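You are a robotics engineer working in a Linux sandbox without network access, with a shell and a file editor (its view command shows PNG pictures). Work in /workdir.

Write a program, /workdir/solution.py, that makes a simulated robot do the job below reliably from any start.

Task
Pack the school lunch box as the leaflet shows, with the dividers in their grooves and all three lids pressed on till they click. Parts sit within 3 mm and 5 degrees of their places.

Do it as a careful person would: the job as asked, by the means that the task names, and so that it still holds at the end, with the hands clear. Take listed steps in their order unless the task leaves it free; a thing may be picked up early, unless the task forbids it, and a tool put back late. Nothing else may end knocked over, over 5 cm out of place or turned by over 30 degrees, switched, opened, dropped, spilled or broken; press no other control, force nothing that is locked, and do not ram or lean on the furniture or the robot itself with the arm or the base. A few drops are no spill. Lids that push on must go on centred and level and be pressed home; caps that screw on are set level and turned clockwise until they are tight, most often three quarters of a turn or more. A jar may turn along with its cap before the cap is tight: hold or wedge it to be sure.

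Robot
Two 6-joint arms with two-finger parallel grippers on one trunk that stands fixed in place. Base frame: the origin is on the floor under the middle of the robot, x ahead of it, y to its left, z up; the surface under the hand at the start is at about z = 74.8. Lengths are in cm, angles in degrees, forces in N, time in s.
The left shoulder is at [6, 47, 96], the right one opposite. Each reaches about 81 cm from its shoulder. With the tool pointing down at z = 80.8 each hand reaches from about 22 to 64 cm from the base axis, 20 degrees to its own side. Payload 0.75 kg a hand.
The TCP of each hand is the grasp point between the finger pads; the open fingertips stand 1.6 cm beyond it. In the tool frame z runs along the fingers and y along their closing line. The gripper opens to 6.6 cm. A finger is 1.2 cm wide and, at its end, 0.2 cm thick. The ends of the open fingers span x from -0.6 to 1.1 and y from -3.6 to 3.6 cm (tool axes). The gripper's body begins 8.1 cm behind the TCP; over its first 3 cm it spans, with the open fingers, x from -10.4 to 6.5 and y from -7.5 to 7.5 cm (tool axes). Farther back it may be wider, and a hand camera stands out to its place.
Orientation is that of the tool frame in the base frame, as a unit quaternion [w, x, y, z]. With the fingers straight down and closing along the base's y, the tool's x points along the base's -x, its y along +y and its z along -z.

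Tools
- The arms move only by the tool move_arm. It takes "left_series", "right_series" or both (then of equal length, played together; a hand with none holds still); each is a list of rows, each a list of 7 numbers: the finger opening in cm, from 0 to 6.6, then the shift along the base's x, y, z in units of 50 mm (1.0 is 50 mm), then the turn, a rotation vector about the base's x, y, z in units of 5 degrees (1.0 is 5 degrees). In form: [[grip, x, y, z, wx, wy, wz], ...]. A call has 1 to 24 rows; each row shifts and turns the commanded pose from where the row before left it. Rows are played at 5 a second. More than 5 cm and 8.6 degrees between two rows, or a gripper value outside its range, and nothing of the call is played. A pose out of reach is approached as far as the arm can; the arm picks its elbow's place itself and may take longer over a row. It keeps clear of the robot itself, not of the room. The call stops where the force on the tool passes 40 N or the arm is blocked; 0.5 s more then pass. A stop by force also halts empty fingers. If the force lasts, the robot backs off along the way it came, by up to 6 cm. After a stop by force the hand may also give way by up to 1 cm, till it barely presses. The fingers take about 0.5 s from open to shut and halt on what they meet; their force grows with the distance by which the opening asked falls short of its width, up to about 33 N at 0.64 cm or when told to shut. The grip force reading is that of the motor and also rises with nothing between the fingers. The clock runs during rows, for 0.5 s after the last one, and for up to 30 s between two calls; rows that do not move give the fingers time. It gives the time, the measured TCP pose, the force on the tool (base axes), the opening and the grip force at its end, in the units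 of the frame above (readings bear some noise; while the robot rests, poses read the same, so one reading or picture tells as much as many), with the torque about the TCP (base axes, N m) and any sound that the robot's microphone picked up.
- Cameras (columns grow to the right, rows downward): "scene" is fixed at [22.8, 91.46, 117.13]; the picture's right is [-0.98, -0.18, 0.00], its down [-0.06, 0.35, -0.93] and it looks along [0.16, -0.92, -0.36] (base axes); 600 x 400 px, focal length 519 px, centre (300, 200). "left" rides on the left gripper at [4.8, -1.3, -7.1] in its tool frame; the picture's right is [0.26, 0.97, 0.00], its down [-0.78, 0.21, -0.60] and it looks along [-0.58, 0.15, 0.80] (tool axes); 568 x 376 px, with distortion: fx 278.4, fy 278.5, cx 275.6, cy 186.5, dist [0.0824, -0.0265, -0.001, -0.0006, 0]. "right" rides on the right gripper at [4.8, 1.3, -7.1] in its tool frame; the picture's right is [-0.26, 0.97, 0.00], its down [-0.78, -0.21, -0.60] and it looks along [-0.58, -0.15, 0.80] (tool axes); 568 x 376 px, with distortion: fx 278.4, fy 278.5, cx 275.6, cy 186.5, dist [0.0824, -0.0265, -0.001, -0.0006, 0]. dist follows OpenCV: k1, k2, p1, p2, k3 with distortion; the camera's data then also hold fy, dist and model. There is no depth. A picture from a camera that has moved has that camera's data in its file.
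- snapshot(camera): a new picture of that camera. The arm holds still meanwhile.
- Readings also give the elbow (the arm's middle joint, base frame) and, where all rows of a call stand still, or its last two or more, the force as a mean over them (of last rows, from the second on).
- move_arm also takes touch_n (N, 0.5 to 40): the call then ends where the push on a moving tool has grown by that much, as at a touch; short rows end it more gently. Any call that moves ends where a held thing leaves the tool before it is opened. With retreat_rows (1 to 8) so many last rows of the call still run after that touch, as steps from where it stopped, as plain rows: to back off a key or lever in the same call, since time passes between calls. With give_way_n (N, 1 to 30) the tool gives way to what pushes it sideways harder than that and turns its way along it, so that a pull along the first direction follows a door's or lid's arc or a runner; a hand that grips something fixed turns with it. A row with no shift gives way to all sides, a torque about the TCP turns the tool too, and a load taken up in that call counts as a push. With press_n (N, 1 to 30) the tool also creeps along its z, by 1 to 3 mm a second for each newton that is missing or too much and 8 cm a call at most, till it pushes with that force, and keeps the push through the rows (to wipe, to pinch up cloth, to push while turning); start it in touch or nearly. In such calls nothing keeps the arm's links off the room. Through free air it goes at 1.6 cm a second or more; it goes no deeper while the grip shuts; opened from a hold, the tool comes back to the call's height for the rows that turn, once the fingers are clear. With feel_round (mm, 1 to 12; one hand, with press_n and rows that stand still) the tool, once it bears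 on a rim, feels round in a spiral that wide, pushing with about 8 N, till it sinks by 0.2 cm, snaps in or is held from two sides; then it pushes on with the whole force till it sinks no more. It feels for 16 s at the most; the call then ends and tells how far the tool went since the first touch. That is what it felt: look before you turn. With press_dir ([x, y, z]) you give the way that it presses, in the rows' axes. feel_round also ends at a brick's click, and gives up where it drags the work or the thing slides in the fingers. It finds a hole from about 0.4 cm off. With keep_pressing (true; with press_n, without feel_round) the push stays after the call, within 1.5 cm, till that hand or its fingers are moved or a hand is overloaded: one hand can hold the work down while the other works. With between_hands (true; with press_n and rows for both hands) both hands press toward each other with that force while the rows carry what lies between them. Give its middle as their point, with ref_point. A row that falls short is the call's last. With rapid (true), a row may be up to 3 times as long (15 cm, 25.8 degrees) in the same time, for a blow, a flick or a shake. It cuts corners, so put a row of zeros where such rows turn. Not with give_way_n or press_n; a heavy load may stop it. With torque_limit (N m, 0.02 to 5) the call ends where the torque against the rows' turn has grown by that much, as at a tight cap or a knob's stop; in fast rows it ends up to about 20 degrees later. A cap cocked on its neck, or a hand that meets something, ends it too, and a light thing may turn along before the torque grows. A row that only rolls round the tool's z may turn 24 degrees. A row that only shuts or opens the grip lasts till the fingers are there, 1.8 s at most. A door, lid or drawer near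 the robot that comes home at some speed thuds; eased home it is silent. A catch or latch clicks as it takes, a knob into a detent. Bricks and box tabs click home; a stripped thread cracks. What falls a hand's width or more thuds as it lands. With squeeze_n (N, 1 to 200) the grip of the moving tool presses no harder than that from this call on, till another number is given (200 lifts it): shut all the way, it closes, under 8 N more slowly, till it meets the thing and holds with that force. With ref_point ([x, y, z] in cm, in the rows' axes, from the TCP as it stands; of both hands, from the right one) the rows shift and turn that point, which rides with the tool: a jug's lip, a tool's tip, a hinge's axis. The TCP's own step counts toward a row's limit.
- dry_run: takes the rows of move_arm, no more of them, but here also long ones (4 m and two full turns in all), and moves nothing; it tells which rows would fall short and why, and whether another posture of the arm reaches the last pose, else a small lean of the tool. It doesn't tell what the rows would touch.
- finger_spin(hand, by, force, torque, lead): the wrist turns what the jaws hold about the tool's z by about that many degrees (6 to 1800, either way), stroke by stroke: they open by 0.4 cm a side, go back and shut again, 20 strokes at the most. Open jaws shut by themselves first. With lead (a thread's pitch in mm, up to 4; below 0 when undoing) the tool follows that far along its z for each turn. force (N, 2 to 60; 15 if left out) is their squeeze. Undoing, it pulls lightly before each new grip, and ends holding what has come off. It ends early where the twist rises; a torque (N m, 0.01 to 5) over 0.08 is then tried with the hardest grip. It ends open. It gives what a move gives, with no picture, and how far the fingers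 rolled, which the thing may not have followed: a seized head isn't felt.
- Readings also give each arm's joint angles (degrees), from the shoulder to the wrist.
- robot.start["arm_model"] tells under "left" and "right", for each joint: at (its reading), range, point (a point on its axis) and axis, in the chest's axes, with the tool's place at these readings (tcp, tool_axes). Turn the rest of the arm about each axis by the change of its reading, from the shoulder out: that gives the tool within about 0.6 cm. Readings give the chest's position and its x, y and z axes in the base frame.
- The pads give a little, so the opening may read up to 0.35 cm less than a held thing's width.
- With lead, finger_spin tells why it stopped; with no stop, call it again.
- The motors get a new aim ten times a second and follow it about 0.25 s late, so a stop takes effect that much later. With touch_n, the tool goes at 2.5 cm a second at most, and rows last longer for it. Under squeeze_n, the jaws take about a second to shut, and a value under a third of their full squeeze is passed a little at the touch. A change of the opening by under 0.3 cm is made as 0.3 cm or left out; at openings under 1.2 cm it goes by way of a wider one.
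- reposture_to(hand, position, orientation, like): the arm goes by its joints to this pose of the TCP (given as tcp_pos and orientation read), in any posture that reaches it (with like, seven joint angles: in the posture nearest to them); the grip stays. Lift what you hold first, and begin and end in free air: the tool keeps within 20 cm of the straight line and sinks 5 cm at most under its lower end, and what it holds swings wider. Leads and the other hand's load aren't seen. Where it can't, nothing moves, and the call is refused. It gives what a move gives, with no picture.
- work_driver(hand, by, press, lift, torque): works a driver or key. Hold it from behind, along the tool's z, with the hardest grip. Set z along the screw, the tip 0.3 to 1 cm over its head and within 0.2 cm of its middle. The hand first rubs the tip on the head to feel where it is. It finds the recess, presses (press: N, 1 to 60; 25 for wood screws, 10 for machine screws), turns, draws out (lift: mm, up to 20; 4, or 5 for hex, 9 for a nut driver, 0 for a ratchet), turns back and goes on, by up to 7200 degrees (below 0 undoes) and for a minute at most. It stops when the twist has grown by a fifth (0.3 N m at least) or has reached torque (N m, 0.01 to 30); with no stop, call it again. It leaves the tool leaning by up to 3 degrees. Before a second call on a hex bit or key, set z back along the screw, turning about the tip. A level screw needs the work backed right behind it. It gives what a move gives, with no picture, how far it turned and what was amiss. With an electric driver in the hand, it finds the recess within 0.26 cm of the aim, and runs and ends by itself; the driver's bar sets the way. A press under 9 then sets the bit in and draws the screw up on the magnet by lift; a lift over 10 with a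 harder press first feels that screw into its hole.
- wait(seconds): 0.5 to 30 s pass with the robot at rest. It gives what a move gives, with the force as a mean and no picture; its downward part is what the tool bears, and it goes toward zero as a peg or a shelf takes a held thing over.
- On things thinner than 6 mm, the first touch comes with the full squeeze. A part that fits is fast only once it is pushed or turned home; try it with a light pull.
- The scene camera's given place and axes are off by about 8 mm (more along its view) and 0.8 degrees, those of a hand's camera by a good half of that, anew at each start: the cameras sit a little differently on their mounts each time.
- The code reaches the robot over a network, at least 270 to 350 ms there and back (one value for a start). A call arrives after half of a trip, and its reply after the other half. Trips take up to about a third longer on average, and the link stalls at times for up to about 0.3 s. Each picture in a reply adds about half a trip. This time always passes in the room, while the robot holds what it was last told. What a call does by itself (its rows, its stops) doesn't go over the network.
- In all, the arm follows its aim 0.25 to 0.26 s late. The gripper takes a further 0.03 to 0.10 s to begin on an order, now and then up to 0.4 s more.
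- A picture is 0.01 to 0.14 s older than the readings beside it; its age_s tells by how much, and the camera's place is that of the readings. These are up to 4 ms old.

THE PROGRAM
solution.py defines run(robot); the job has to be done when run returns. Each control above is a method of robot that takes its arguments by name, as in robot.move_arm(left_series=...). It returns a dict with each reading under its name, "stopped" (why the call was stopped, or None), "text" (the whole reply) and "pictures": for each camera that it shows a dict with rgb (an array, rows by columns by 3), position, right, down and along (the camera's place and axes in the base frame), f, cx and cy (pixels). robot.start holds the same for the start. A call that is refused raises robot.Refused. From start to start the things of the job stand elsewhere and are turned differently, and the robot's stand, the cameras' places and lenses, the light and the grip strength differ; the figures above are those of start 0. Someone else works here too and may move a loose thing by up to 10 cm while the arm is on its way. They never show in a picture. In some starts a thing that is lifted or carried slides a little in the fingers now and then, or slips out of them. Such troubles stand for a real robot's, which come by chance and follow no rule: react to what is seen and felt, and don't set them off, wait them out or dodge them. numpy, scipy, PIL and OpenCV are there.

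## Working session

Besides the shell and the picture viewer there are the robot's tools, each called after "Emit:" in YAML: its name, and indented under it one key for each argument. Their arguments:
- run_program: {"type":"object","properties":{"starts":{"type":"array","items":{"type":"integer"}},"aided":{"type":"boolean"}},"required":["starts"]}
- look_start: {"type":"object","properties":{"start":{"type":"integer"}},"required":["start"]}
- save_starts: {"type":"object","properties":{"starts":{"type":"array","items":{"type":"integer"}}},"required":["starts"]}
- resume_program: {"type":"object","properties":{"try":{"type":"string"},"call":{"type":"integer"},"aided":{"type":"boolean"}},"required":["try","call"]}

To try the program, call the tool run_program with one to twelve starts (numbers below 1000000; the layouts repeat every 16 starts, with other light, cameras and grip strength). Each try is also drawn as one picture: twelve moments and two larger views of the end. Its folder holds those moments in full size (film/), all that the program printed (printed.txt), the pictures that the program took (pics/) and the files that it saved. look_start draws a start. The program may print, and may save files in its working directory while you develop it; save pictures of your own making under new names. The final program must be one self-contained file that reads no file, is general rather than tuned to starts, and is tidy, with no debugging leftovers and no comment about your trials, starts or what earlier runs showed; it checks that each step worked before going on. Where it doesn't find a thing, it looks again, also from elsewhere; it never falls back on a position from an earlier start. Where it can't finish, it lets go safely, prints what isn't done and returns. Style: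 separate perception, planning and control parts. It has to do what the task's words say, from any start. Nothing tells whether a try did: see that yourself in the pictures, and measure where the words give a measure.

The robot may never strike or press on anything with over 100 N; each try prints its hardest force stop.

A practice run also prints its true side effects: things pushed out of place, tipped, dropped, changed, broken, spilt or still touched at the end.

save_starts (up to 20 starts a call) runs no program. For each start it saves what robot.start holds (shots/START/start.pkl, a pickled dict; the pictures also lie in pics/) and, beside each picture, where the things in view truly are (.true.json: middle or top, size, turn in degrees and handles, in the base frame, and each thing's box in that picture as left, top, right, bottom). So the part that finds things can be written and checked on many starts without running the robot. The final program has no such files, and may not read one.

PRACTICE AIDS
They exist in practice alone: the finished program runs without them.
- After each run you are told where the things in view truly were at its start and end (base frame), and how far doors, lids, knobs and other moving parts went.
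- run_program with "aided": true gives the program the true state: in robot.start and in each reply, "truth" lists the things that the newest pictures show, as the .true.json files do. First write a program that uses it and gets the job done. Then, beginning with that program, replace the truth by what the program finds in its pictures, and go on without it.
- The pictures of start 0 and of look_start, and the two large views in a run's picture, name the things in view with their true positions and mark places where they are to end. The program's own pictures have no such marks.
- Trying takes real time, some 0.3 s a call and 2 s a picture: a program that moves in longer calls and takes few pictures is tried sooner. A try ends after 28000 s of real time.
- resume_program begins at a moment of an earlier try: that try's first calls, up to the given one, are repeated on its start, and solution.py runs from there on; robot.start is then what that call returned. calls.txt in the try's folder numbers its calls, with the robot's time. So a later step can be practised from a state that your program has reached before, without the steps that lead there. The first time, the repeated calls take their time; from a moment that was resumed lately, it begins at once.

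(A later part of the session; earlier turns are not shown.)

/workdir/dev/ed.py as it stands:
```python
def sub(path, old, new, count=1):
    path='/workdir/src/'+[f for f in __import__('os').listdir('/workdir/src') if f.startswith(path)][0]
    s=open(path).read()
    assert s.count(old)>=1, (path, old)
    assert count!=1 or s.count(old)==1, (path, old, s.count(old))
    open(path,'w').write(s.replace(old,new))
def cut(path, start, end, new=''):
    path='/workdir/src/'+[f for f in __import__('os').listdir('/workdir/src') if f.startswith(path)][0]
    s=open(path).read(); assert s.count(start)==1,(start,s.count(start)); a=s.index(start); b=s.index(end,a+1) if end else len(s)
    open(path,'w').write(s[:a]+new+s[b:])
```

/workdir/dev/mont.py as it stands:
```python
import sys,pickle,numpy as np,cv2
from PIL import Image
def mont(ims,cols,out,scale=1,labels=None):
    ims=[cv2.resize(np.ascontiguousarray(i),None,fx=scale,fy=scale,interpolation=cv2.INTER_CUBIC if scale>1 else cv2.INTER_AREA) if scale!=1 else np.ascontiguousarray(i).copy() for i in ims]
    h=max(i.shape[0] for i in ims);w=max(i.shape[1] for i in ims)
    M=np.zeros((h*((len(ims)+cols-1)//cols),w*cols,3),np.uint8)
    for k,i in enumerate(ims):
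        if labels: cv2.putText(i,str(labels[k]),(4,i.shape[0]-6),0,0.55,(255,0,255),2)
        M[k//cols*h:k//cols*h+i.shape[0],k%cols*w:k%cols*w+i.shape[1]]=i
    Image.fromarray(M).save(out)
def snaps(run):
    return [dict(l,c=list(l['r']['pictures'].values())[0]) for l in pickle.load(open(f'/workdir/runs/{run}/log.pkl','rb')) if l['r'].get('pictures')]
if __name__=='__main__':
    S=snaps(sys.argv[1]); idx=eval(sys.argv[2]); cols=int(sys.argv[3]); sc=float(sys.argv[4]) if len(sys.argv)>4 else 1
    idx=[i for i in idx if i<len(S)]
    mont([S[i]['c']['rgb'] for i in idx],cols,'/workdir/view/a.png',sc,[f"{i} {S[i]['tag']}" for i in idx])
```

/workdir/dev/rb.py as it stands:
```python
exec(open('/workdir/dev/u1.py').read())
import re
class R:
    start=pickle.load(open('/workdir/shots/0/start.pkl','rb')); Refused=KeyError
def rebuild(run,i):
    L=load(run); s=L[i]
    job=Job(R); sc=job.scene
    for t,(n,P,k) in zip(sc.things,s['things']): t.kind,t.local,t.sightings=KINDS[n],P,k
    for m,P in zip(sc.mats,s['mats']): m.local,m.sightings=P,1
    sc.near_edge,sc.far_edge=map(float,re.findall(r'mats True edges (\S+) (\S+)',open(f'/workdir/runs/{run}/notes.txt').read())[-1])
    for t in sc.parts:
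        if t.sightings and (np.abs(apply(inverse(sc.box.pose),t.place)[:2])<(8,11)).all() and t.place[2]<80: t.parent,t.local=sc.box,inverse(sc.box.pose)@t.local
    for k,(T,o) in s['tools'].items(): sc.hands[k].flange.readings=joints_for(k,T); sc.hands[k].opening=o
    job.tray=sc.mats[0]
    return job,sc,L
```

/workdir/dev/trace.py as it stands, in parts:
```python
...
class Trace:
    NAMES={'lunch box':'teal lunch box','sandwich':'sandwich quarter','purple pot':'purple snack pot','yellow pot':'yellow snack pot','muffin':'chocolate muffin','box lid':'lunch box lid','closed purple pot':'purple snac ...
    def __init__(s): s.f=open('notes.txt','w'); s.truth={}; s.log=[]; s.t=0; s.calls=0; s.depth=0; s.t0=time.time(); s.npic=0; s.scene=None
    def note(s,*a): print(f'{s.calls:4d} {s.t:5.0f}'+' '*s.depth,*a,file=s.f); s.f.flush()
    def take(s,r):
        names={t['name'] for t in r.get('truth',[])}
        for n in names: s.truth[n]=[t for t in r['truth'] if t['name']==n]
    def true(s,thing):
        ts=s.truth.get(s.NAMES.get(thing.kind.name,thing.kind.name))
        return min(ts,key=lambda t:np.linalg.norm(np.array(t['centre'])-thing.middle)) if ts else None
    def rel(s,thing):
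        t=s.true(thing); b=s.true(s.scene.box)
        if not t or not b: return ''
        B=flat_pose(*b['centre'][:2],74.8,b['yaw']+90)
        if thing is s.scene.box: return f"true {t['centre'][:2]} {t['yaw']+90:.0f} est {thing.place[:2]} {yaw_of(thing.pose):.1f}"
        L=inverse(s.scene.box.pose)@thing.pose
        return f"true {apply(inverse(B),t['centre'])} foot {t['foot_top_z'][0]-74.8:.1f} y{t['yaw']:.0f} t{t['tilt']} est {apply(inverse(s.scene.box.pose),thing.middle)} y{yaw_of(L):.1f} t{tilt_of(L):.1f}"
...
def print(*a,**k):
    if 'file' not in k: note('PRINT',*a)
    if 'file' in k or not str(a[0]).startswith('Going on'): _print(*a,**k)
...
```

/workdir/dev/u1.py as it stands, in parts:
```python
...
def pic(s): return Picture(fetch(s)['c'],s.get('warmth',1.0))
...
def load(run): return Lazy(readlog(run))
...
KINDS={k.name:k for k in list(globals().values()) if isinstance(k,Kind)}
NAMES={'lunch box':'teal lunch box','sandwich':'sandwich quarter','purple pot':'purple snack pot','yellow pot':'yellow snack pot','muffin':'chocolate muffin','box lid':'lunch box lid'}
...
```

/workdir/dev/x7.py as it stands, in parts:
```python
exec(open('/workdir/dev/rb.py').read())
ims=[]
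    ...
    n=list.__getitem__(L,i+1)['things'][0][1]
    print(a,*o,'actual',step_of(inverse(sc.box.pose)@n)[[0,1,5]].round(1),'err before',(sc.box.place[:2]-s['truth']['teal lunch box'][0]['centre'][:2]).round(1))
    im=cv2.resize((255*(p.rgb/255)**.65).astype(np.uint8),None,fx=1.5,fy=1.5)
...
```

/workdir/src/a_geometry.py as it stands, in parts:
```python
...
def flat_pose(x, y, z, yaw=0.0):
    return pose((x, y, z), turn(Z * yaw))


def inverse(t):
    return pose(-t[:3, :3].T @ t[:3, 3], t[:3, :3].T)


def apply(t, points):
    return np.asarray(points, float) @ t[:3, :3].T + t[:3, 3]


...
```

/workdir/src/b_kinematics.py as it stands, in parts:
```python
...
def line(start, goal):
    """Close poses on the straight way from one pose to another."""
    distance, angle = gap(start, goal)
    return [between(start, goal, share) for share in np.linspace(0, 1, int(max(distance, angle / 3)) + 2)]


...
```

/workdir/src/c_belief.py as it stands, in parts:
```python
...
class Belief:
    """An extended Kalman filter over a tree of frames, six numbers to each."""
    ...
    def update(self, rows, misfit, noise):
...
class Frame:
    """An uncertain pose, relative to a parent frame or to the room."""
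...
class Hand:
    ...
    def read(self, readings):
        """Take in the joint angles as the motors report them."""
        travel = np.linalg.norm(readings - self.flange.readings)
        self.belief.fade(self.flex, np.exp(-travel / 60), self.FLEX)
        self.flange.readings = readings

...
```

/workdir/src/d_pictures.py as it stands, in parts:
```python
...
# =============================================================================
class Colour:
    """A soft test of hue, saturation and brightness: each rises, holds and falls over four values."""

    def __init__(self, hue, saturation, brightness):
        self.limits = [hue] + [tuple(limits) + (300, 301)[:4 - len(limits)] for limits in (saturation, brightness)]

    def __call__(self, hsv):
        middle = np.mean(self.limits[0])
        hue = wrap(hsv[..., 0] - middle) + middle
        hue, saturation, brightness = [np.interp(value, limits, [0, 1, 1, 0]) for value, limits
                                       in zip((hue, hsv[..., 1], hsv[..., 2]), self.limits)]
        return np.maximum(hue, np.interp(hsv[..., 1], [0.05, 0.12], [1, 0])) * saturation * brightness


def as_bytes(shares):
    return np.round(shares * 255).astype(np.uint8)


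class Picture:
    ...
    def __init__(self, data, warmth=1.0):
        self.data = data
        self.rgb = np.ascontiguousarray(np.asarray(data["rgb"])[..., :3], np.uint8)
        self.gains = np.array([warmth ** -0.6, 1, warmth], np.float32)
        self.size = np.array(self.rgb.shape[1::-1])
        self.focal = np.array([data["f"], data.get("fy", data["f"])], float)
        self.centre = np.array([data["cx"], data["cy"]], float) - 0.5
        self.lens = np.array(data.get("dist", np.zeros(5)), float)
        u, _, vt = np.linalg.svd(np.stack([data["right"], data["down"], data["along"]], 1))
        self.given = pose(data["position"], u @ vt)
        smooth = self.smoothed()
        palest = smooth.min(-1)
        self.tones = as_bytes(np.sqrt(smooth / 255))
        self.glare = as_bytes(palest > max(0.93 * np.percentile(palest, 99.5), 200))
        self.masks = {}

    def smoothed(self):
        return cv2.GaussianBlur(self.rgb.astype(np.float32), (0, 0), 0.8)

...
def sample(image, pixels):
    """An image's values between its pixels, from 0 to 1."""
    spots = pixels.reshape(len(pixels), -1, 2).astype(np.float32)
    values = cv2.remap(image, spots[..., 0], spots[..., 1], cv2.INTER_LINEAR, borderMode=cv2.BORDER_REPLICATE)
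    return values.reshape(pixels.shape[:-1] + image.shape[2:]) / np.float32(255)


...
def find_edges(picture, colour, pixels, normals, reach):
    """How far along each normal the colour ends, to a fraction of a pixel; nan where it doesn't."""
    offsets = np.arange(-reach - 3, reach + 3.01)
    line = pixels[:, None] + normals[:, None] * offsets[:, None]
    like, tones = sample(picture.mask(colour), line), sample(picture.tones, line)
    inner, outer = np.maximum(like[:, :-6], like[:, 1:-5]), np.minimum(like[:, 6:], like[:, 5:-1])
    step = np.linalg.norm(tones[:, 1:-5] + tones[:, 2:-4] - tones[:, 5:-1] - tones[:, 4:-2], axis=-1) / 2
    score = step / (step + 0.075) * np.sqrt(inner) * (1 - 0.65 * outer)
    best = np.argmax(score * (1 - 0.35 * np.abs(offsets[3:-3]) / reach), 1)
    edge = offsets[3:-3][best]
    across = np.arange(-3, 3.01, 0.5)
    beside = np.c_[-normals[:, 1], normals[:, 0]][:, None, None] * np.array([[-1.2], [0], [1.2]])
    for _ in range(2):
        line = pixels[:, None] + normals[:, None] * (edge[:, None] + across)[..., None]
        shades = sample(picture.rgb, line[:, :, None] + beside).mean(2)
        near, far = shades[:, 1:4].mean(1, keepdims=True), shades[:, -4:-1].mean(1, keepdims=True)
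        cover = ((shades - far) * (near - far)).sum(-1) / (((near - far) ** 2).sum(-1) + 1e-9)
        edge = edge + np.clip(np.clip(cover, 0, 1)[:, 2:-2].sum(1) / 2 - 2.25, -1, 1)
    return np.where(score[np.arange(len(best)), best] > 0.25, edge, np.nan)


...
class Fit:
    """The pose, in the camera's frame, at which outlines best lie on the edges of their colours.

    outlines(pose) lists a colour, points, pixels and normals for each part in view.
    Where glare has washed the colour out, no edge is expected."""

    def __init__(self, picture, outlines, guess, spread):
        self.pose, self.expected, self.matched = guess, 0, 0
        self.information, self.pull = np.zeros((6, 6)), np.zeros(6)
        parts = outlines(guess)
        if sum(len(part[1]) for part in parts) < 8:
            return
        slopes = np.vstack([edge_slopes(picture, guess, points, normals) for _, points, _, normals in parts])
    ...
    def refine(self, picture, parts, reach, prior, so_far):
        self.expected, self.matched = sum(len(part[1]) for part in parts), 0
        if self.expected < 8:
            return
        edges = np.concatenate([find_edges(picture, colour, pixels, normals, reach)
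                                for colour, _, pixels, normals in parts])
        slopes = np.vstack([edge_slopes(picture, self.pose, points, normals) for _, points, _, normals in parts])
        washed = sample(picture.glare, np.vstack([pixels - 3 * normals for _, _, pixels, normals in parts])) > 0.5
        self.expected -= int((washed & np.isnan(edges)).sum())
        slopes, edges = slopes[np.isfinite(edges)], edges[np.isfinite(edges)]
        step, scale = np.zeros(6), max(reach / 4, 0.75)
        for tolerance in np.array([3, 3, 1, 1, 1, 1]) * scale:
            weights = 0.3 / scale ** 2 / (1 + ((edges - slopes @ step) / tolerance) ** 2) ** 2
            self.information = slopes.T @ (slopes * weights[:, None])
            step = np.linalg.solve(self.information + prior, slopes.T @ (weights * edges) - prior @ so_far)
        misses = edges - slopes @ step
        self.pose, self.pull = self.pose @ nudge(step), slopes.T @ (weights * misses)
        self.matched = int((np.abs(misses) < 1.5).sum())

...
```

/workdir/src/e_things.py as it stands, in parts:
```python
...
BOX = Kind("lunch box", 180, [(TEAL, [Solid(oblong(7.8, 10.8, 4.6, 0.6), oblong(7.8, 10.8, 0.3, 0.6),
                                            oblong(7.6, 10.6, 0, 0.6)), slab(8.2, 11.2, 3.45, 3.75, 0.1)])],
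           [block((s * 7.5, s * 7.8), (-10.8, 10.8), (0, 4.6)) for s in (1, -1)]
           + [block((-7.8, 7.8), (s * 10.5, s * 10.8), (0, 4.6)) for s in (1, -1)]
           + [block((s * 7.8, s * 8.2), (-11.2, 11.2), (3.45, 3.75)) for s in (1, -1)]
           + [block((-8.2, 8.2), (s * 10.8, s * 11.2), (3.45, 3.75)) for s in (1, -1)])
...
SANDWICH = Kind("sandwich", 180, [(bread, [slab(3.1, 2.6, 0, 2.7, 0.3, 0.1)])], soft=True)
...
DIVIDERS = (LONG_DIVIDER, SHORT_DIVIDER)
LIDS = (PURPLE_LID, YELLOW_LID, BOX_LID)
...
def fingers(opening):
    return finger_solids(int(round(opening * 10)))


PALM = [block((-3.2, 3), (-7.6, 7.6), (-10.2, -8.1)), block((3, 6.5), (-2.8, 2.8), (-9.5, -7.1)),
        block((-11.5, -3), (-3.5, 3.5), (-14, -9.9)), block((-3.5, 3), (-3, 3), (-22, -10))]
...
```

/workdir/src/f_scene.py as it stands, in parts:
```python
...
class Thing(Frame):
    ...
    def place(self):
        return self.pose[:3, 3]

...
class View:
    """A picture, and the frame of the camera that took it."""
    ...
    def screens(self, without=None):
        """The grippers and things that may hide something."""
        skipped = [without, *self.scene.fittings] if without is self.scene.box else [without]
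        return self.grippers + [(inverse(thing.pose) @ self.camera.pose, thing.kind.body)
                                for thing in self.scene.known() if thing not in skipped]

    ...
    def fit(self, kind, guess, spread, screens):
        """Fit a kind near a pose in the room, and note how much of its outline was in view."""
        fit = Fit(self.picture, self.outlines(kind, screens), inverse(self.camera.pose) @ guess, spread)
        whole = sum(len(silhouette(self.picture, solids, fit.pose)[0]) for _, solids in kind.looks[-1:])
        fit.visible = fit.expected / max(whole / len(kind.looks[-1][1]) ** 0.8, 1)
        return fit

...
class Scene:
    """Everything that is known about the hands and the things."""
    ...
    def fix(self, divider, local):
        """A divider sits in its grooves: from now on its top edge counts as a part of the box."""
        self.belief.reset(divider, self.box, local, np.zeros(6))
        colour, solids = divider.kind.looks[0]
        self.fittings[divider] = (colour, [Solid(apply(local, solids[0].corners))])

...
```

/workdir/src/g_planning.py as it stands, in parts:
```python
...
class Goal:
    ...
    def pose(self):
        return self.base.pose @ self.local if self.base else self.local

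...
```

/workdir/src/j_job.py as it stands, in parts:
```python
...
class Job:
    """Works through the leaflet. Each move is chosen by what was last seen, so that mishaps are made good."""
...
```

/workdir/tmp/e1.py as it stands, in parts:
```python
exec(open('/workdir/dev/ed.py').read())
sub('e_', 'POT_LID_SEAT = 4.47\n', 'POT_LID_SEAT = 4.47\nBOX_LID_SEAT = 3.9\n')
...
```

View /workdir/tmp/a.png

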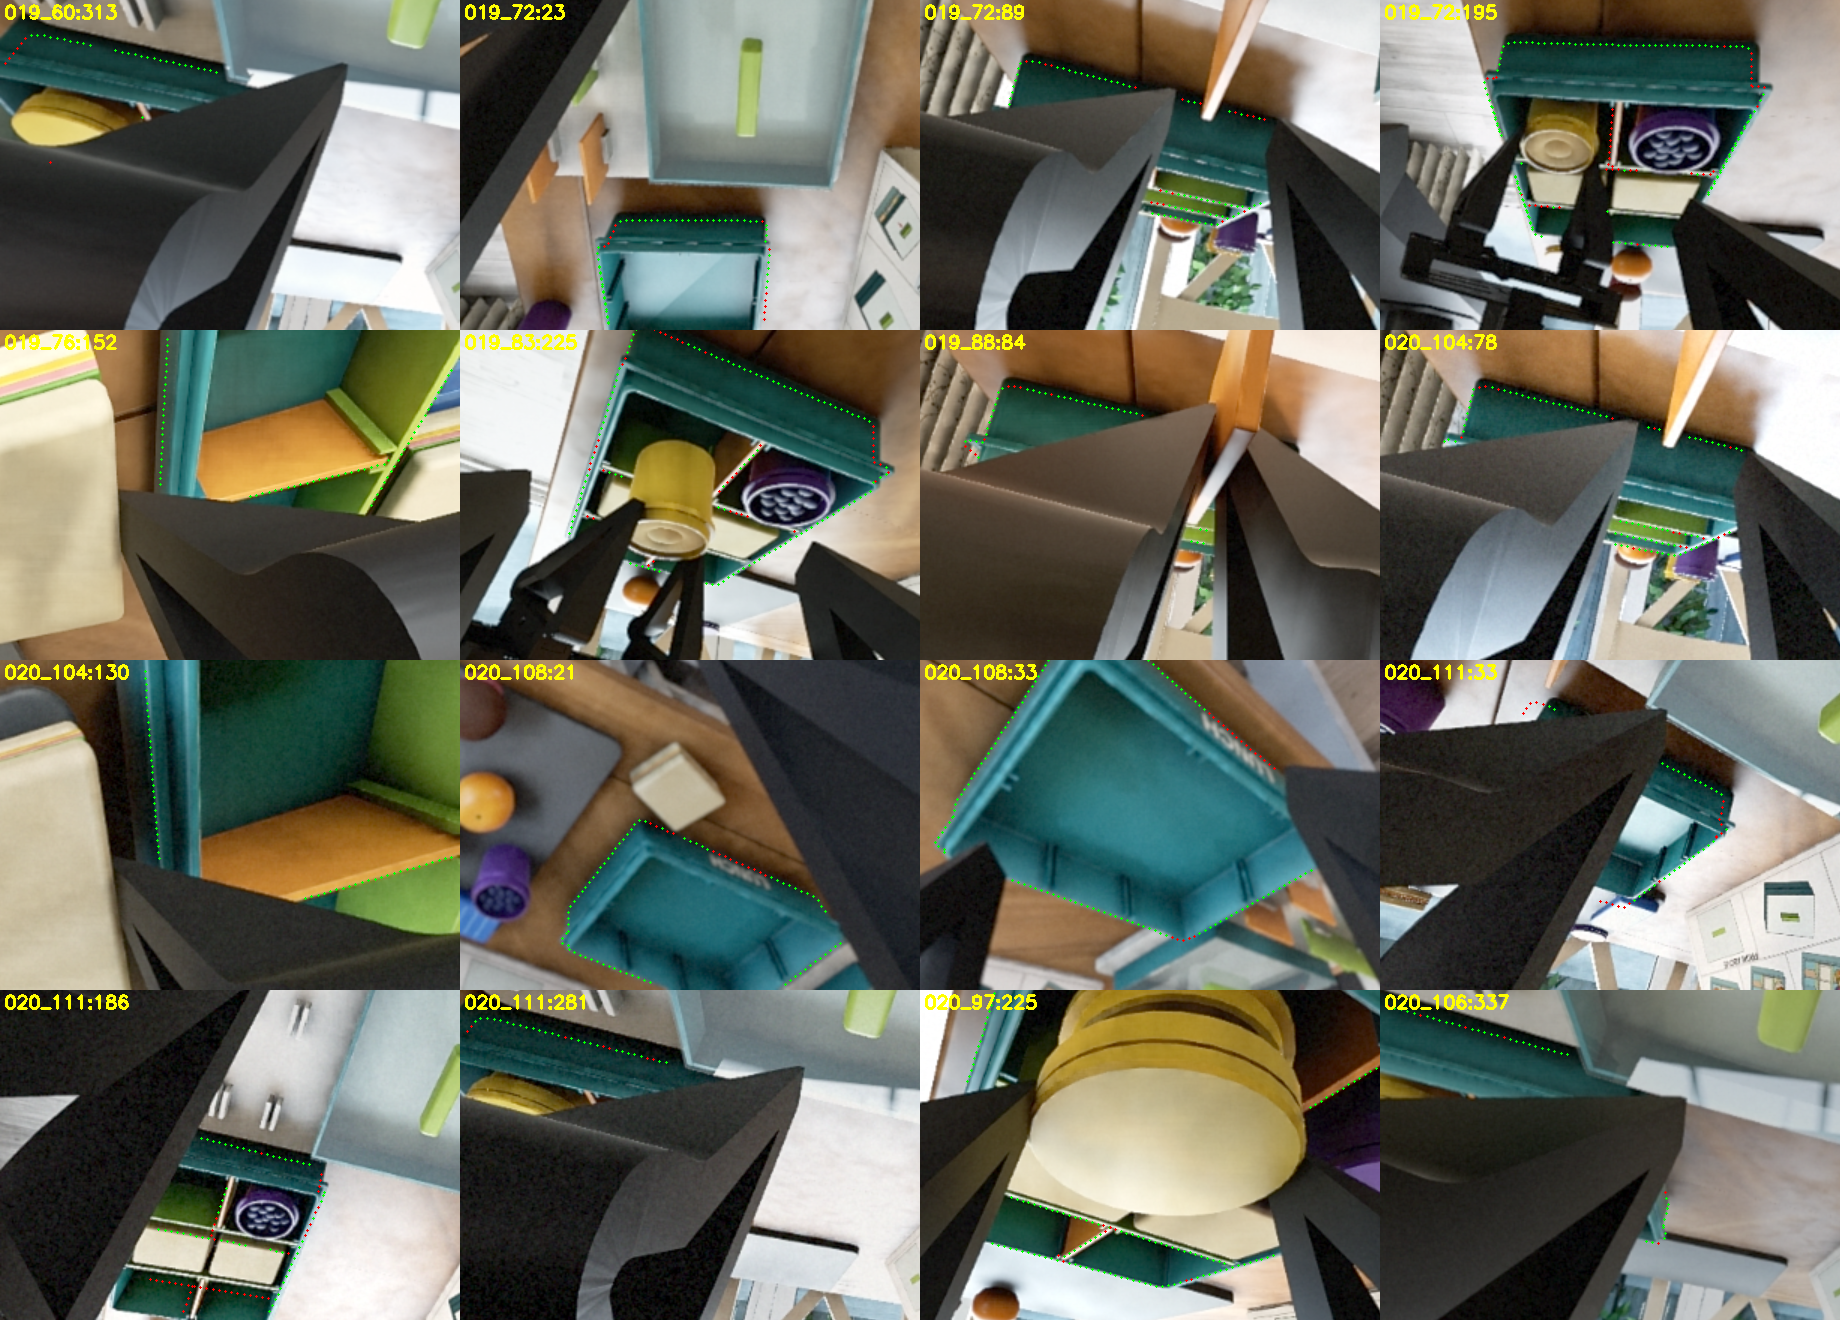

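```bash
cd /workdir && python3 - <<'EOF'
exec(open('/workdir/dev/ed.py').read())
sub('d_','''        self.glare = as_bytes(palest > max(0.93 * np.percentile(palest, 99.5), 200))
''','''        self.glare = as_bytes(palest > max(0.93 * np.percentile(palest, 99.5), 200))
        self.gloom = as_bytes(cv2.dilate(smooth.max(-1), np.ones((5, 5))) < GLOOM)
''')
sub('d_','''class Colour:''','''GLOOM = 36  # below this brightness, fading into a shadow looks like an edge


class Colour:''')
sub('d_','''    score = step / (step + 0.075) * np.sqrt(inner) * (1 - 0.65 * outer)
''','''    score = step / (step + 0.075) * np.sqrt(inner) * (1 - 0.65 * outer) * (1 - sample(picture.gloom, line[:, 3:-3]))
''')
sub('d_','''        washed = sample(picture.glare, np.vstack([pixels - 3 * normals for _, _, pixels, normals in parts])) > 0.5
        self.expected -= int((washed & np.isnan(edges)).sum())
''','''        pixels, normals = [np.vstack([part[index] for part in parts]) for index in (2, 3)]
        blind = sample(picture.glare, pixels - 3 * normals) + sample(picture.gloom, pixels) > 0.5
        self.expected -= int((blind & np.isnan(edges)).sum())
''')
sub('d_','Where glare has washed the colour out, no edge is expected.','Where glare has washed the colour out or gloom has swallowed it, no edge is expected.')
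EOF
cat dev/an.py | head -5; cat > dev/x8.py <<'EOF'
exec(open('/workdir/dev/rb.py').read())
import collections
res=collections.defaultdict(list)
NAMES.update({'closed purple pot':'purple snack pot','closed yellow pot':'yellow snack pot'})
for run in sys.argv[1:]:
    L=load(run); job=Job(R)
    for i in range(12,len(L)-1,2):
        s=L[i]; sc=Scene([st.kind for st in job.steps])
        for t,(n,P,k) in zip(sc.things,s['things']): t.kind,t.local,t.sightings=KINDS[n],P,k
        B=sc.box.pose
        for t in sc.parts:
            if t.sightings and (np.abs(apply(inverse(B),t.place)[:2])<(8,11)).all() and t.place[2]<77.2:
                t.parent,t.local=sc.box,inverse(B)@t.local
                if t.kind in DIVIDERS and t.local[2,3]<.5: sc.fix(t,t.local)
        p=pic(s); cam=Frame(Belief(),None,s['cam'],np.zeros(6)); v=View(sc,p,cam)
        v.grippers=[(inverse(T)@s['cam'],fingers(o)+PALM*(k!=s['side'])) for k,(T,o) in s['tools'].items()]
        bright=cv2.dilate(p.smoothed().max(-1),np.ones((5,5))); b=s['truth']['teal lunch box'][0]; TB=flat_pose(*b['centre'][:2],74.8,b['yaw']+90)
        for g in (0,26,36,46):
            p.gloom=as_bytes(bright<g); scr=v.screens(sc.box)
            f=v.fit(BOX,B,np.diag([.15,.15,.12,.4,.4,.4])**2,scr)
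            if f.expected<(20 if f.visible>.2 else 55): res['box',g].append((0,0,0)); continue
            jump=0
            if f.share<.8:
                w=v.fit(BOX,B,np.diag(np.hypot([.1,.1,.1,.4,.4,.4],sc.FLAT))**2,scr)
                if w.matched>f.matched/.8+4 and w.share>.55: jump=np.linalg.norm((cam.pose@w.pose-cam.pose@f.pose)[:2,3])>.4
            res['box',g].append((1,f.share,jump))
            if f.share<.7 or f.visible<.4: continue
            for t in sc.parts:
                if t.parent and t.kind not in DIVIDERS+LIDS and t.kind is not SANDWICH and NAMES.get(t.kind.name,t.kind.name) in s['truth']:
                    h=v.fit(t.kind.shaded,cam.pose@f.pose@t.local,np.diag([.2,.2,.06,.5,.5,1])**2,v.screens(t))
                    ok=h.expected>=20 and h.share>.55
                    e=(inverse(f.pose)@h.pose)[:2,3]-apply(inverse(TB),s['truth'][NAMES.get(t.kind.name,t.kind.name)][0]['centre'])[:2]
                    res[t.kind.name.replace('closed ',''),g].append((ok,h.share,np.linalg.norm(e)))
        s['c']['rgb']=None
for k,r in sorted(res.items()):
    r=np.array(r,float); ok=r[:,0]>0
    print(k,len(r),ok.sum(),'share %.3f'%r[ok,1].mean(),('jumps %d low %d'%(r[:,2].sum(),(r[ok,1]<.55).sum()) if k[0]=='box' else 'err %.3f 90%% %.3f'%(r[ok,2].mean(),np.percentile(r[ok,2],90))))
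EOF
(python3 dev/x8.py 020_start106 020_start111 020_start104 > tmp/o1.txt 2>&1 &  python3 dev/x8.py 019_start72 019_start60 019_start83 > tmp/o2.txt 2>&1; wait); paste tmp/o1.txt tmp/o2.txt | column -t -s$'\t'
```

```text
import sys,os,pickle; sys.path.insert(0,'/workdir/dev')
for f in sorted(os.listdir('/workdir/src')):
    if f.endswith('.py'): exec(compile(open(f'/workdir/src/{f}').read(),f,'exec'))
from mont import mont, snaps
np.set_printoptions(precision=2,suppress=True,linewidth=180)bash: column: command not found
```

```bash
cd /workdir && cat tmp/o1.txt tmp/o2.txt | head -150; ls runs | tail -12; wc -l src/*.py
```

```text
('box', 0) 449 368 share 0.901 jumps 8 low 5
('box', 26) 449 366 share 0.916 jumps 4 low 6
('box', 36) 449 364 share 0.917 jumps 2 low 4
('box', 46) 449 363 share 0.917 jumps 1 low 5
('freezer block', 0) 154 15 share 0.868 err 0.084 90% 0.136
('freezer block', 26) 168 16 share 0.905 err 0.080 90% 0.135
('freezer block', 36) 165 16 share 0.907 err 0.080 90% 0.132
('freezer block', 46) 164 15 share 0.931 err 0.081 90% 0.130
('muffin', 0) 41 31 share 0.785 err 0.109 90% 0.232
('muffin', 26) 41 28 share 0.756 err 0.108 90% 0.234
('muffin', 36) 41 27 share 0.752 err 0.104 90% 0.234
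('muffin', 46) 40 23 share 0.775 err 0.113 90% 0.234
('purple pot', 0) 105 83 share 0.940 err 0.103 90% 0.154
('purple pot', 26) 111 85 share 0.950 err 0.099 90% 0.148
('purple pot', 36) 109 82 share 0.955 err 0.102 90% 0.153
('purple pot', 46) 108 82 share 0.947 err 0.103 90% 0.153
('satsuma', 0) 28 19 share 0.911 err 0.112 90% 0.176
('satsuma', 26) 28 19 share 0.914 err 0.120 90% 0.220
('satsuma', 36) 28 19 share 0.916 err 0.120 90% 0.220
('satsuma', 46) 27 19 share 0.917 err 0.121 90% 0.220
('yellow pot', 0) 92 47 share 0.978 err 0.124 90% 0.199
('yellow pot', 26) 93 47 share 0.977 err 0.126 90% 0.211
('yellow pot', 36) 93 47 share 0.977 err 0.127 90% 0.211
('yellow pot', 46) 92 47 share 0.976 err 0.133 90% 0.219
('box', 0) 482 380 share 0.895 jumps 1 low 2
('box', 26) 482 378 share 0.903 jumps 1 low 0
('box', 36) 482 376 share 0.904 jumps 1 low 0
('box', 46) 482 374 share 0.902 jumps 0 low 0
('freezer block', 0) 149 18 share 0.792 err 0.153 90% 0.262
('freezer block', 26) 152 18 share 0.805 err 0.151 90% 0.251
('freezer block', 36) 150 15 share 0.836 err 0.128 90% 0.184
('freezer block', 46) 151 14 share 0.845 err 0.144 90% 0.273
('muffin', 0) 43 37 share 0.798 err 0.100 90% 0.202
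('muffin', 26) 43 35 share 0.770 err 0.098 90% 0.204
('muffin', 36) 43 29 share 0.765 err 0.099 90% 0.199
('muffin', 46) 43 23 share 0.775 err 0.111 90% 0.198
('purple pot', 0) 110 78 share 0.955 err 0.103 90% 0.183
('purple pot', 26) 112 77 share 0.959 err 0.101 90% 0.169
('purple pot', 36) 110 76 share 0.962 err 0.101 90% 0.170
('purple pot', 46) 111 75 share 0.954 err 0.104 90% 0.171
('satsuma', 0) 33 22 share 0.883 err 0.075 90% 0.106
('satsuma', 26) 33 22 share 0.903 err 0.075 90% 0.106
('satsuma', 36) 33 22 share 0.899 err 0.075 90% 0.106
('satsuma', 46) 33 23 share 0.888 err 0.079 90% 0.131
('yellow pot', 0) 99 62 share 0.994 err 0.135 90% 0.231
('yellow pot', 26) 101 62 share 0.994 err 0.135 90% 0.231
('yellow pot', 36) 100 62 share 0.994 err 0.135 90% 0.228
('yellow pot', 46) 101 61 share 0.994 err 0.133 90% 0.221
019_start88
019_start95
020_start101
020_start104
020_start106
020_start107
020_start108
020_start111
020_start115
020_start120
020_start97
020_start99
   168 src/a_geometry.py
   121 src/b_kinematics.py
   151 src/c_belief.py
   215 src/d_pictures.py
   140 src/e_things.py
   446 src/f_scene.py
   572 src/g_planning.py
   156 src/h_control.py
   479 src/i_skills.py
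   334 src/j_job.py
  2782 total
```

```bash
cd /workdir && cat src/d_pictures.py; cat dev/x8.py
```

```text
# =============================================================================
# Perception: fitting outlines to pictures
# =============================================================================
GLOOM = 36  # below this brightness, fading into a shadow looks like an edge


class Colour:
    """A soft test of hue, saturation and brightness: each rises, holds and falls over four values."""

    def __init__(self, hue, saturation, brightness):
        self.limits = [hue] + [tuple(limits) + (300, 301)[:4 - len(limits)] for limits in (saturation, brightness)]

    def __call__(self, hsv):
        middle = np.mean(self.limits[0])
        hue = wrap(hsv[..., 0] - middle) + middle
        hue, saturation, brightness = [np.interp(value, limits, [0, 1, 1, 0]) for value, limits
                                       in zip((hue, hsv[..., 1], hsv[..., 2]), self.limits)]
        return np.maximum(hue, np.interp(hsv[..., 1], [0.05, 0.12], [1, 0])) * saturation * brightness


def as_bytes(shares):
    return np.round(shares * 255).astype(np.uint8)


class Picture:
    """A picture with its lens model. Its warmth is the factor by which it has too little blue."""

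    def __init__(self, data, warmth=1.0):
        self.data = data
        self.rgb = np.ascontiguousarray(np.asarray(data["rgb"])[..., :3], np.uint8)
        self.gains = np.array([warmth ** -0.6, 1, warmth], np.float32)
        self.size = np.array(self.rgb.shape[1::-1])
        self.focal = np.array([data["f"], data.get("fy", data["f"])], float)
        self.centre = np.array([data["cx"], data["cy"]], float) - 0.5
        self.lens = np.array(data.get("dist", np.zeros(5)), float)
        u, _, vt = np.linalg.svd(np.stack([data["right"], data["down"], data["along"]], 1))
        self.given = pose(data["position"], u @ vt)
        smooth = self.smoothed()
        palest = smooth.min(-1)
        self.tones = as_bytes(np.sqrt(smooth / 255))
        self.glare = as_bytes(palest > max(0.93 * np.percentile(palest, 99.5), 200))
        self.gloom = as_bytes(cv2.dilate(smooth.max(-1), np.ones((5, 5))) < GLOOM)
        self.masks = {}

    def smoothed(self):
        return cv2.GaussianBlur(self.rgb.astype(np.float32), (0, 0), 0.8)

    @functools.lru_cache(maxsize=1)
    def hsv(self):
        """The colours without the cast; what is washed out to white stays so."""
        smooth = self.smoothed()
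        return cv2.cvtColor(smooth * self.gains / (1 + (self.gains - 1) * smooth / 255), cv2.COLOR_RGB2HSV)

    def pixels(self, points):
        """Where points in the camera's frame show."""
        flat = points[..., :2] / np.maximum(points[..., 2:], 0.05)
        x, y = flat[..., 0], flat[..., 1]
        k1, k2, p1, p2, _ = self.lens
        r2 = np.minimum(x * x + y * y, 2.5)
        gain = 1 + k1 * r2 + k2 * r2 * r2
        bent = np.stack([x * gain + 2 * p1 * x * y + p2 * (r2 + 2 * x * x),
                         y * gain + 2 * p2 * x * y + p1 * (r2 + 2 * y * y)], -1)
        return bent * self.focal + self.centre

    def rays(self, pixels):
        """Directions in the camera's frame, of unit depth."""
        flat = (np.asarray(pixels, float) - self.centre) / self.focal
        depth = np.ones_like(flat[..., :1])
        for _ in range(4):
            flat = flat + (pixels - self.pixels(np.concatenate([flat, depth], -1))) / self.focal / 1.04
        return np.concatenate([flat, depth], -1)

    def inside(self, pixels, margin=3):
        return ((pixels > margin) & (pixels < self.size - 1 - margin)).all(-1)

    def mask(self, colour):
        if colour not in self.masks:
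            self.masks[colour] = as_bytes(colour(self.hsv()))
        return self.masks[colour]


def sample(image, pixels):
    """An image's values between its pixels, from 0 to 1."""
    spots = pixels.reshape(len(pixels), -1, 2).astype(np.float32)
    values = cv2.remap(image, spots[..., 0], spots[..., 1], cv2.INTER_LINEAR, borderMode=cv2.BORDER_REPLICATE)
    return values.reshape(pixels.shape[:-1] + image.shape[2:]) / np.float32(255)


def hidden(rays, depths, screens):
    """Which rays meet a screen before that depth. A screen is (the camera's pose in its frame, solids)."""
    result = np.zeros(rays.shape[:-1], bool)
    for camera, solids in screens:
        directions = rays @ camera[:3, :3].T
        for solid in solids:
            result |= solid.entry(camera[:3, 3], directions) < depths
    return result


def silhouette(picture, solids, seen, spacing=4.0):
    """Evenly spaced points on the solids' outlines, and the outlines' directions there."""
    points, tangents = [np.zeros((0, 3))], [np.zeros((0, 3))]
    for solid in solids:
        corners = apply(seen, solid.corners)
        flat = corners[:, :2] / np.maximum(corners[:, 2:], 0.5)
        order = cv2.convexHull(flat.astype(np.float32), returnPoints=False).ravel()
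        a, b = order, np.roll(order, -1)
        ahead = (corners[a, 2] > 0.5) & (corners[b, 2] > 0.5)
        if not ahead.any():
            continue
        a, b = a[ahead], b[ahead]
        lengths = np.linalg.norm(flat[a] - flat[b], axis=1) * picture.focal[0]
        ends = np.cumsum(lengths)
        at = np.arange(spacing / 2, min(ends[-1], 2e4), spacing)
        edge = np.searchsorted(ends, at)
        share = 1 - (ends[edge] - at) / lengths[edge]
        a, b = a[edge], b[edge]
        share = share * corners[a, 2] / (share * corners[a, 2] + (1 - share) * corners[b, 2])
        tangents.append(solid.corners[b] - solid.corners[a])
        points.append(solid.corners[a] + share[:, None] * tangents[-1])
    return np.vstack(points), np.vstack(tangents)


def in_view(picture, points, tangents, solids, seen, screens, margin=3):
    """Those outline points that nothing hides, with their pixels and outward normals."""
    ahead = apply(seen, points)
    pixels = picture.pixels(ahead)
    along = picture.pixels(apply(seen, points + 1e-3 * tangents)) - pixels
    normals = np.c_[along[:, 1], -along[:, 0]] / (np.linalg.norm(along, axis=1, keepdims=True) + 1e-12)
    keep = np.flatnonzero(picture.inside(pixels, margin))
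    beyond = picture.rays(pixels[keep, None] + normals[keep, None] * np.array([[0.7], [3.0]]))
    keep = keep[~hidden(beyond, np.inf, [(inverse(seen), solids)]).any(1)]
    around = picture.rays(pixels[keep, None] + 4 * np.array([[1, 0], [-1, 0], [0, 1], [0, -1]]))
    keep = keep[~hidden(around, ahead[keep, 2:] - 0.15, screens).any(1)]
    return points[keep], pixels[keep], normals[keep]


def find_edges(picture, colour, pixels, normals, reach):
    """How far along each normal the colour ends, to a fraction of a pixel; nan where it doesn't."""
    offsets = np.arange(-reach - 3, reach + 3.01)
    line = pixels[:, None] + normals[:, None] * offsets[:, None]
    like, tones = sample(picture.mask(colour), line), sample(picture.tones, line)
    inner, outer = np.maximum(like[:, :-6], like[:, 1:-5]), np.minimum(like[:, 6:], like[:, 5:-1])
    step = np.linalg.norm(tones[:, 1:-5] + tones[:, 2:-4] - tones[:, 5:-1] - tones[:, 4:-2], axis=-1) / 2
    score = step / (step + 0.075) * np.sqrt(inner) * (1 - 0.65 * outer) * (1 - sample(picture.gloom, line[:, 3:-3]))
    best = np.argmax(score * (1 - 0.35 * np.abs(offsets[3:-3]) / reach), 1)
    edge = offsets[3:-3][best]
    across = np.arange(-3, 3.01, 0.5)
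    beside = np.c_[-normals[:, 1], normals[:, 0]][:, None, None] * np.array([[-1.2], [0], [1.2]])
    for _ in range(2):
        line = pixels[:, None] + normals[:, None] * (edge[:, None] + across)[..., None]
        shades = sample(picture.rgb, line[:, :, None] + beside).mean(2)
        near, far = shades[:, 1:4].mean(1, keepdims=True), shades[:, -4:-1].mean(1, keepdims=True)
        cover = ((shades - far) * (near - far)).sum(-1) / (((near - far) ** 2).sum(-1) + 1e-9)
        edge = edge + np.clip(np.clip(cover, 0, 1)[:, 2:-2].sum(1) / 2 - 2.25, -1, 1)
    return np.where(score[np.arange(len(best)), best] > 0.25, edge, np.nan)


def edge_slopes(picture, seen, points, normals):
    """How far outline points move along their normals for a step of the pose."""
    pixels = picture.pixels(apply(seen, points))
    moved = [picture.pixels(apply(seen @ nudge(1e-3 * step), points)) for step in np.eye(6)]
    return np.stack([((other - pixels) * normals).sum(1) * 1e3 for other in moved], 1)


class Fit:
    """The pose, in the camera's frame, at which outlines best lie on the edges of their colours.

    outlines(pose) lists a colour, points, pixels and normals for each part in view.
    Where glare has washed the colour out or gloom has swallowed it, no edge is expected."""

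    def __init__(self, picture, outlines, guess, spread):
        self.pose, self.expected, self.matched = guess, 0, 0
        self.information, self.pull = np.zeros((6, 6)), np.zeros(6)
        parts = outlines(guess)
        if sum(len(part[1]) for part in parts) < 8:
            return
        slopes = np.vstack([edge_slopes(picture, guess, points, normals) for _, points, _, normals in parts])
        widest = 2.5 * np.sqrt(np.percentile(((slopes @ spread) * slopes).sum(1), 80))
        prior = np.linalg.inv(spread)
        for reach in [r for r in (36, 26, 18, 12, 8) if r < 1.4 * widest] + [6, 4, 3, 3]:
            self.refine(picture, parts, reach, prior, step_of(inverse(guess) @ self.pose))
            parts = outlines(self.pose)

    def refine(self, picture, parts, reach, prior, so_far):
        self.expected, self.matched = sum(len(part[1]) for part in parts), 0
        if self.expected < 8:
            return
        edges = np.concatenate([find_edges(picture, colour, pixels, normals, reach)
                                for colour, _, pixels, normals in parts])
        slopes = np.vstack([edge_slopes(picture, self.pose, points, normals) for _, points, _, normals in parts])
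        pixels, normals = [np.vstack([part[index] for part in parts]) for index in (2, 3)]
        blind = sample(picture.glare, pixels - 3 * normals) + sample(picture.gloom, pixels) > 0.5
        self.expected -= int((blind & np.isnan(edges)).sum())
        slopes, edges = slopes[np.isfinite(edges)], edges[np.isfinite(edges)]
        step, scale = np.zeros(6), max(reach / 4, 0.75)
        for tolerance in np.array([3, 3, 1, 1, 1, 1]) * scale:
            weights = 0.3 / scale ** 2 / (1 + ((edges - slopes @ step) / tolerance) ** 2) ** 2
            self.information = slopes.T @ (slopes * weights[:, None])
            step = np.linalg.solve(self.information + prior, slopes.T @ (weights * edges) - prior @ so_far)
        misses = edges - slopes @ step
        self.pose, self.pull = self.pose @ nudge(step), slopes.T @ (weights * misses)
        self.matched = int((np.abs(misses) < 1.5).sum())

    @property
    def share(self):
        return self.matched / max(self.expected, 1)

    def measurement(self, guess):
        """Rows and values of unit noise that measure the step from a guess to the true pose."""
        values, vectors = np.linalg.eigh(self.information)
        roots, vectors = np.sqrt(values[values > 1e-4]), vectors[:, values > 1e-4]
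        rows = (vectors * roots).T
        return rows, rows @ step_of(inverse(guess) @ self.pose) + vectors.T @ self.pull / roots
exec(open('/workdir/dev/rb.py').read())
import collections
res=collections.defaultdict(list)
NAMES.update({'closed purple pot':'purple snack pot','closed yellow pot':'yellow snack pot'})
for run in sys.argv[1:]:
    L=load(run); job=Job(R)
    for i in range(12,len(L)-1,2):
        s=L[i]; sc=Scene([st.kind for st in job.steps])
        for t,(n,P,k) in zip(sc.things,s['things']): t.kind,t.local,t.sightings=KINDS[n],P,k
        B=sc.box.pose
        for t in sc.parts:
            if t.sightings and (np.abs(apply(inverse(B),t.place)[:2])<(8,11)).all() and t.place[2]<77.2:
                t.parent,t.local=sc.box,inverse(B)@t.local
                if t.kind in DIVIDERS and t.local[2,3]<.5: sc.fix(t,t.local)
        p=pic(s); cam=Frame(Belief(),None,s['cam'],np.zeros(6)); v=View(sc,p,cam)
        v.grippers=[(inverse(T)@s['cam'],fingers(o)+PALM*(k!=s['side'])) for k,(T,o) in s['tools'].items()]
        bright=cv2.dilate(p.smoothed().max(-1),np.ones((5,5))); b=s['truth']['teal lunch box'][0]; TB=flat_pose(*b['centre'][:2],74.8,b['yaw']+90)
        for g in (0,26,36,46):
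            p.gloom=as_bytes(bright<g); scr=v.screens(sc.box)
            f=v.fit(BOX,B,np.diag([.15,.15,.12,.4,.4,.4])**2,scr)
            if f.expected<(20 if f.visible>.2 else 55): res['box',g].append((0,0,0)); continue
            jump=0
            if f.share<.8:
                w=v.fit(BOX,B,np.diag(np.hypot([.1,.1,.1,.4,.4,.4],sc.FLAT))**2,scr)
                if w.matched>f.matched/.8+4 and w.share>.55: jump=np.linalg.norm((cam.pose@w.pose-cam.pose@f.pose)[:2,3])>.4
            res['box',g].append((1,f.share,jump))
            if f.share<.7 or f.visible<.4: continue
            for t in sc.parts:
                if t.parent and t.kind not in DIVIDERS+LIDS and t.kind is not SANDWICH and NAMES.get(t.kind.name,t.kind.name) in s['truth']:
                    h=v.fit(t.kind.shaded,cam.pose@f.pose@t.local,np.diag([.2,.2,.06,.5,.5,1])**2,v.screens(t))
                    ok=h.expected>=20 and h.share>.55
                    e=(inverse(f.pose)@h.pose)[:2,3]-apply(inverse(TB),s['truth'][NAMES.get(t.kind.name,t.kind.name)][0]['centre'])[:2]
                    res[t.kind.name.replace('closed ',''),g].append((ok,h.share,np.linalg.norm(e)))
        s['c']['rgb']=None
for k,r in sorted(res.items()):
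    r=np.array(r,float); ok=r[:,0]>0
    print(k,len(r),ok.sum(),'share %.3f'%r[ok,1].mean(),('jumps %d low %d'%(r[:,2].sum(),(r[ok,1]<.55).sum()) if k[0]=='box' else 'err %.3f 90%% %.3f'%(r[ok,2].mean(),np.percentile(r[ok,2],90))))
```

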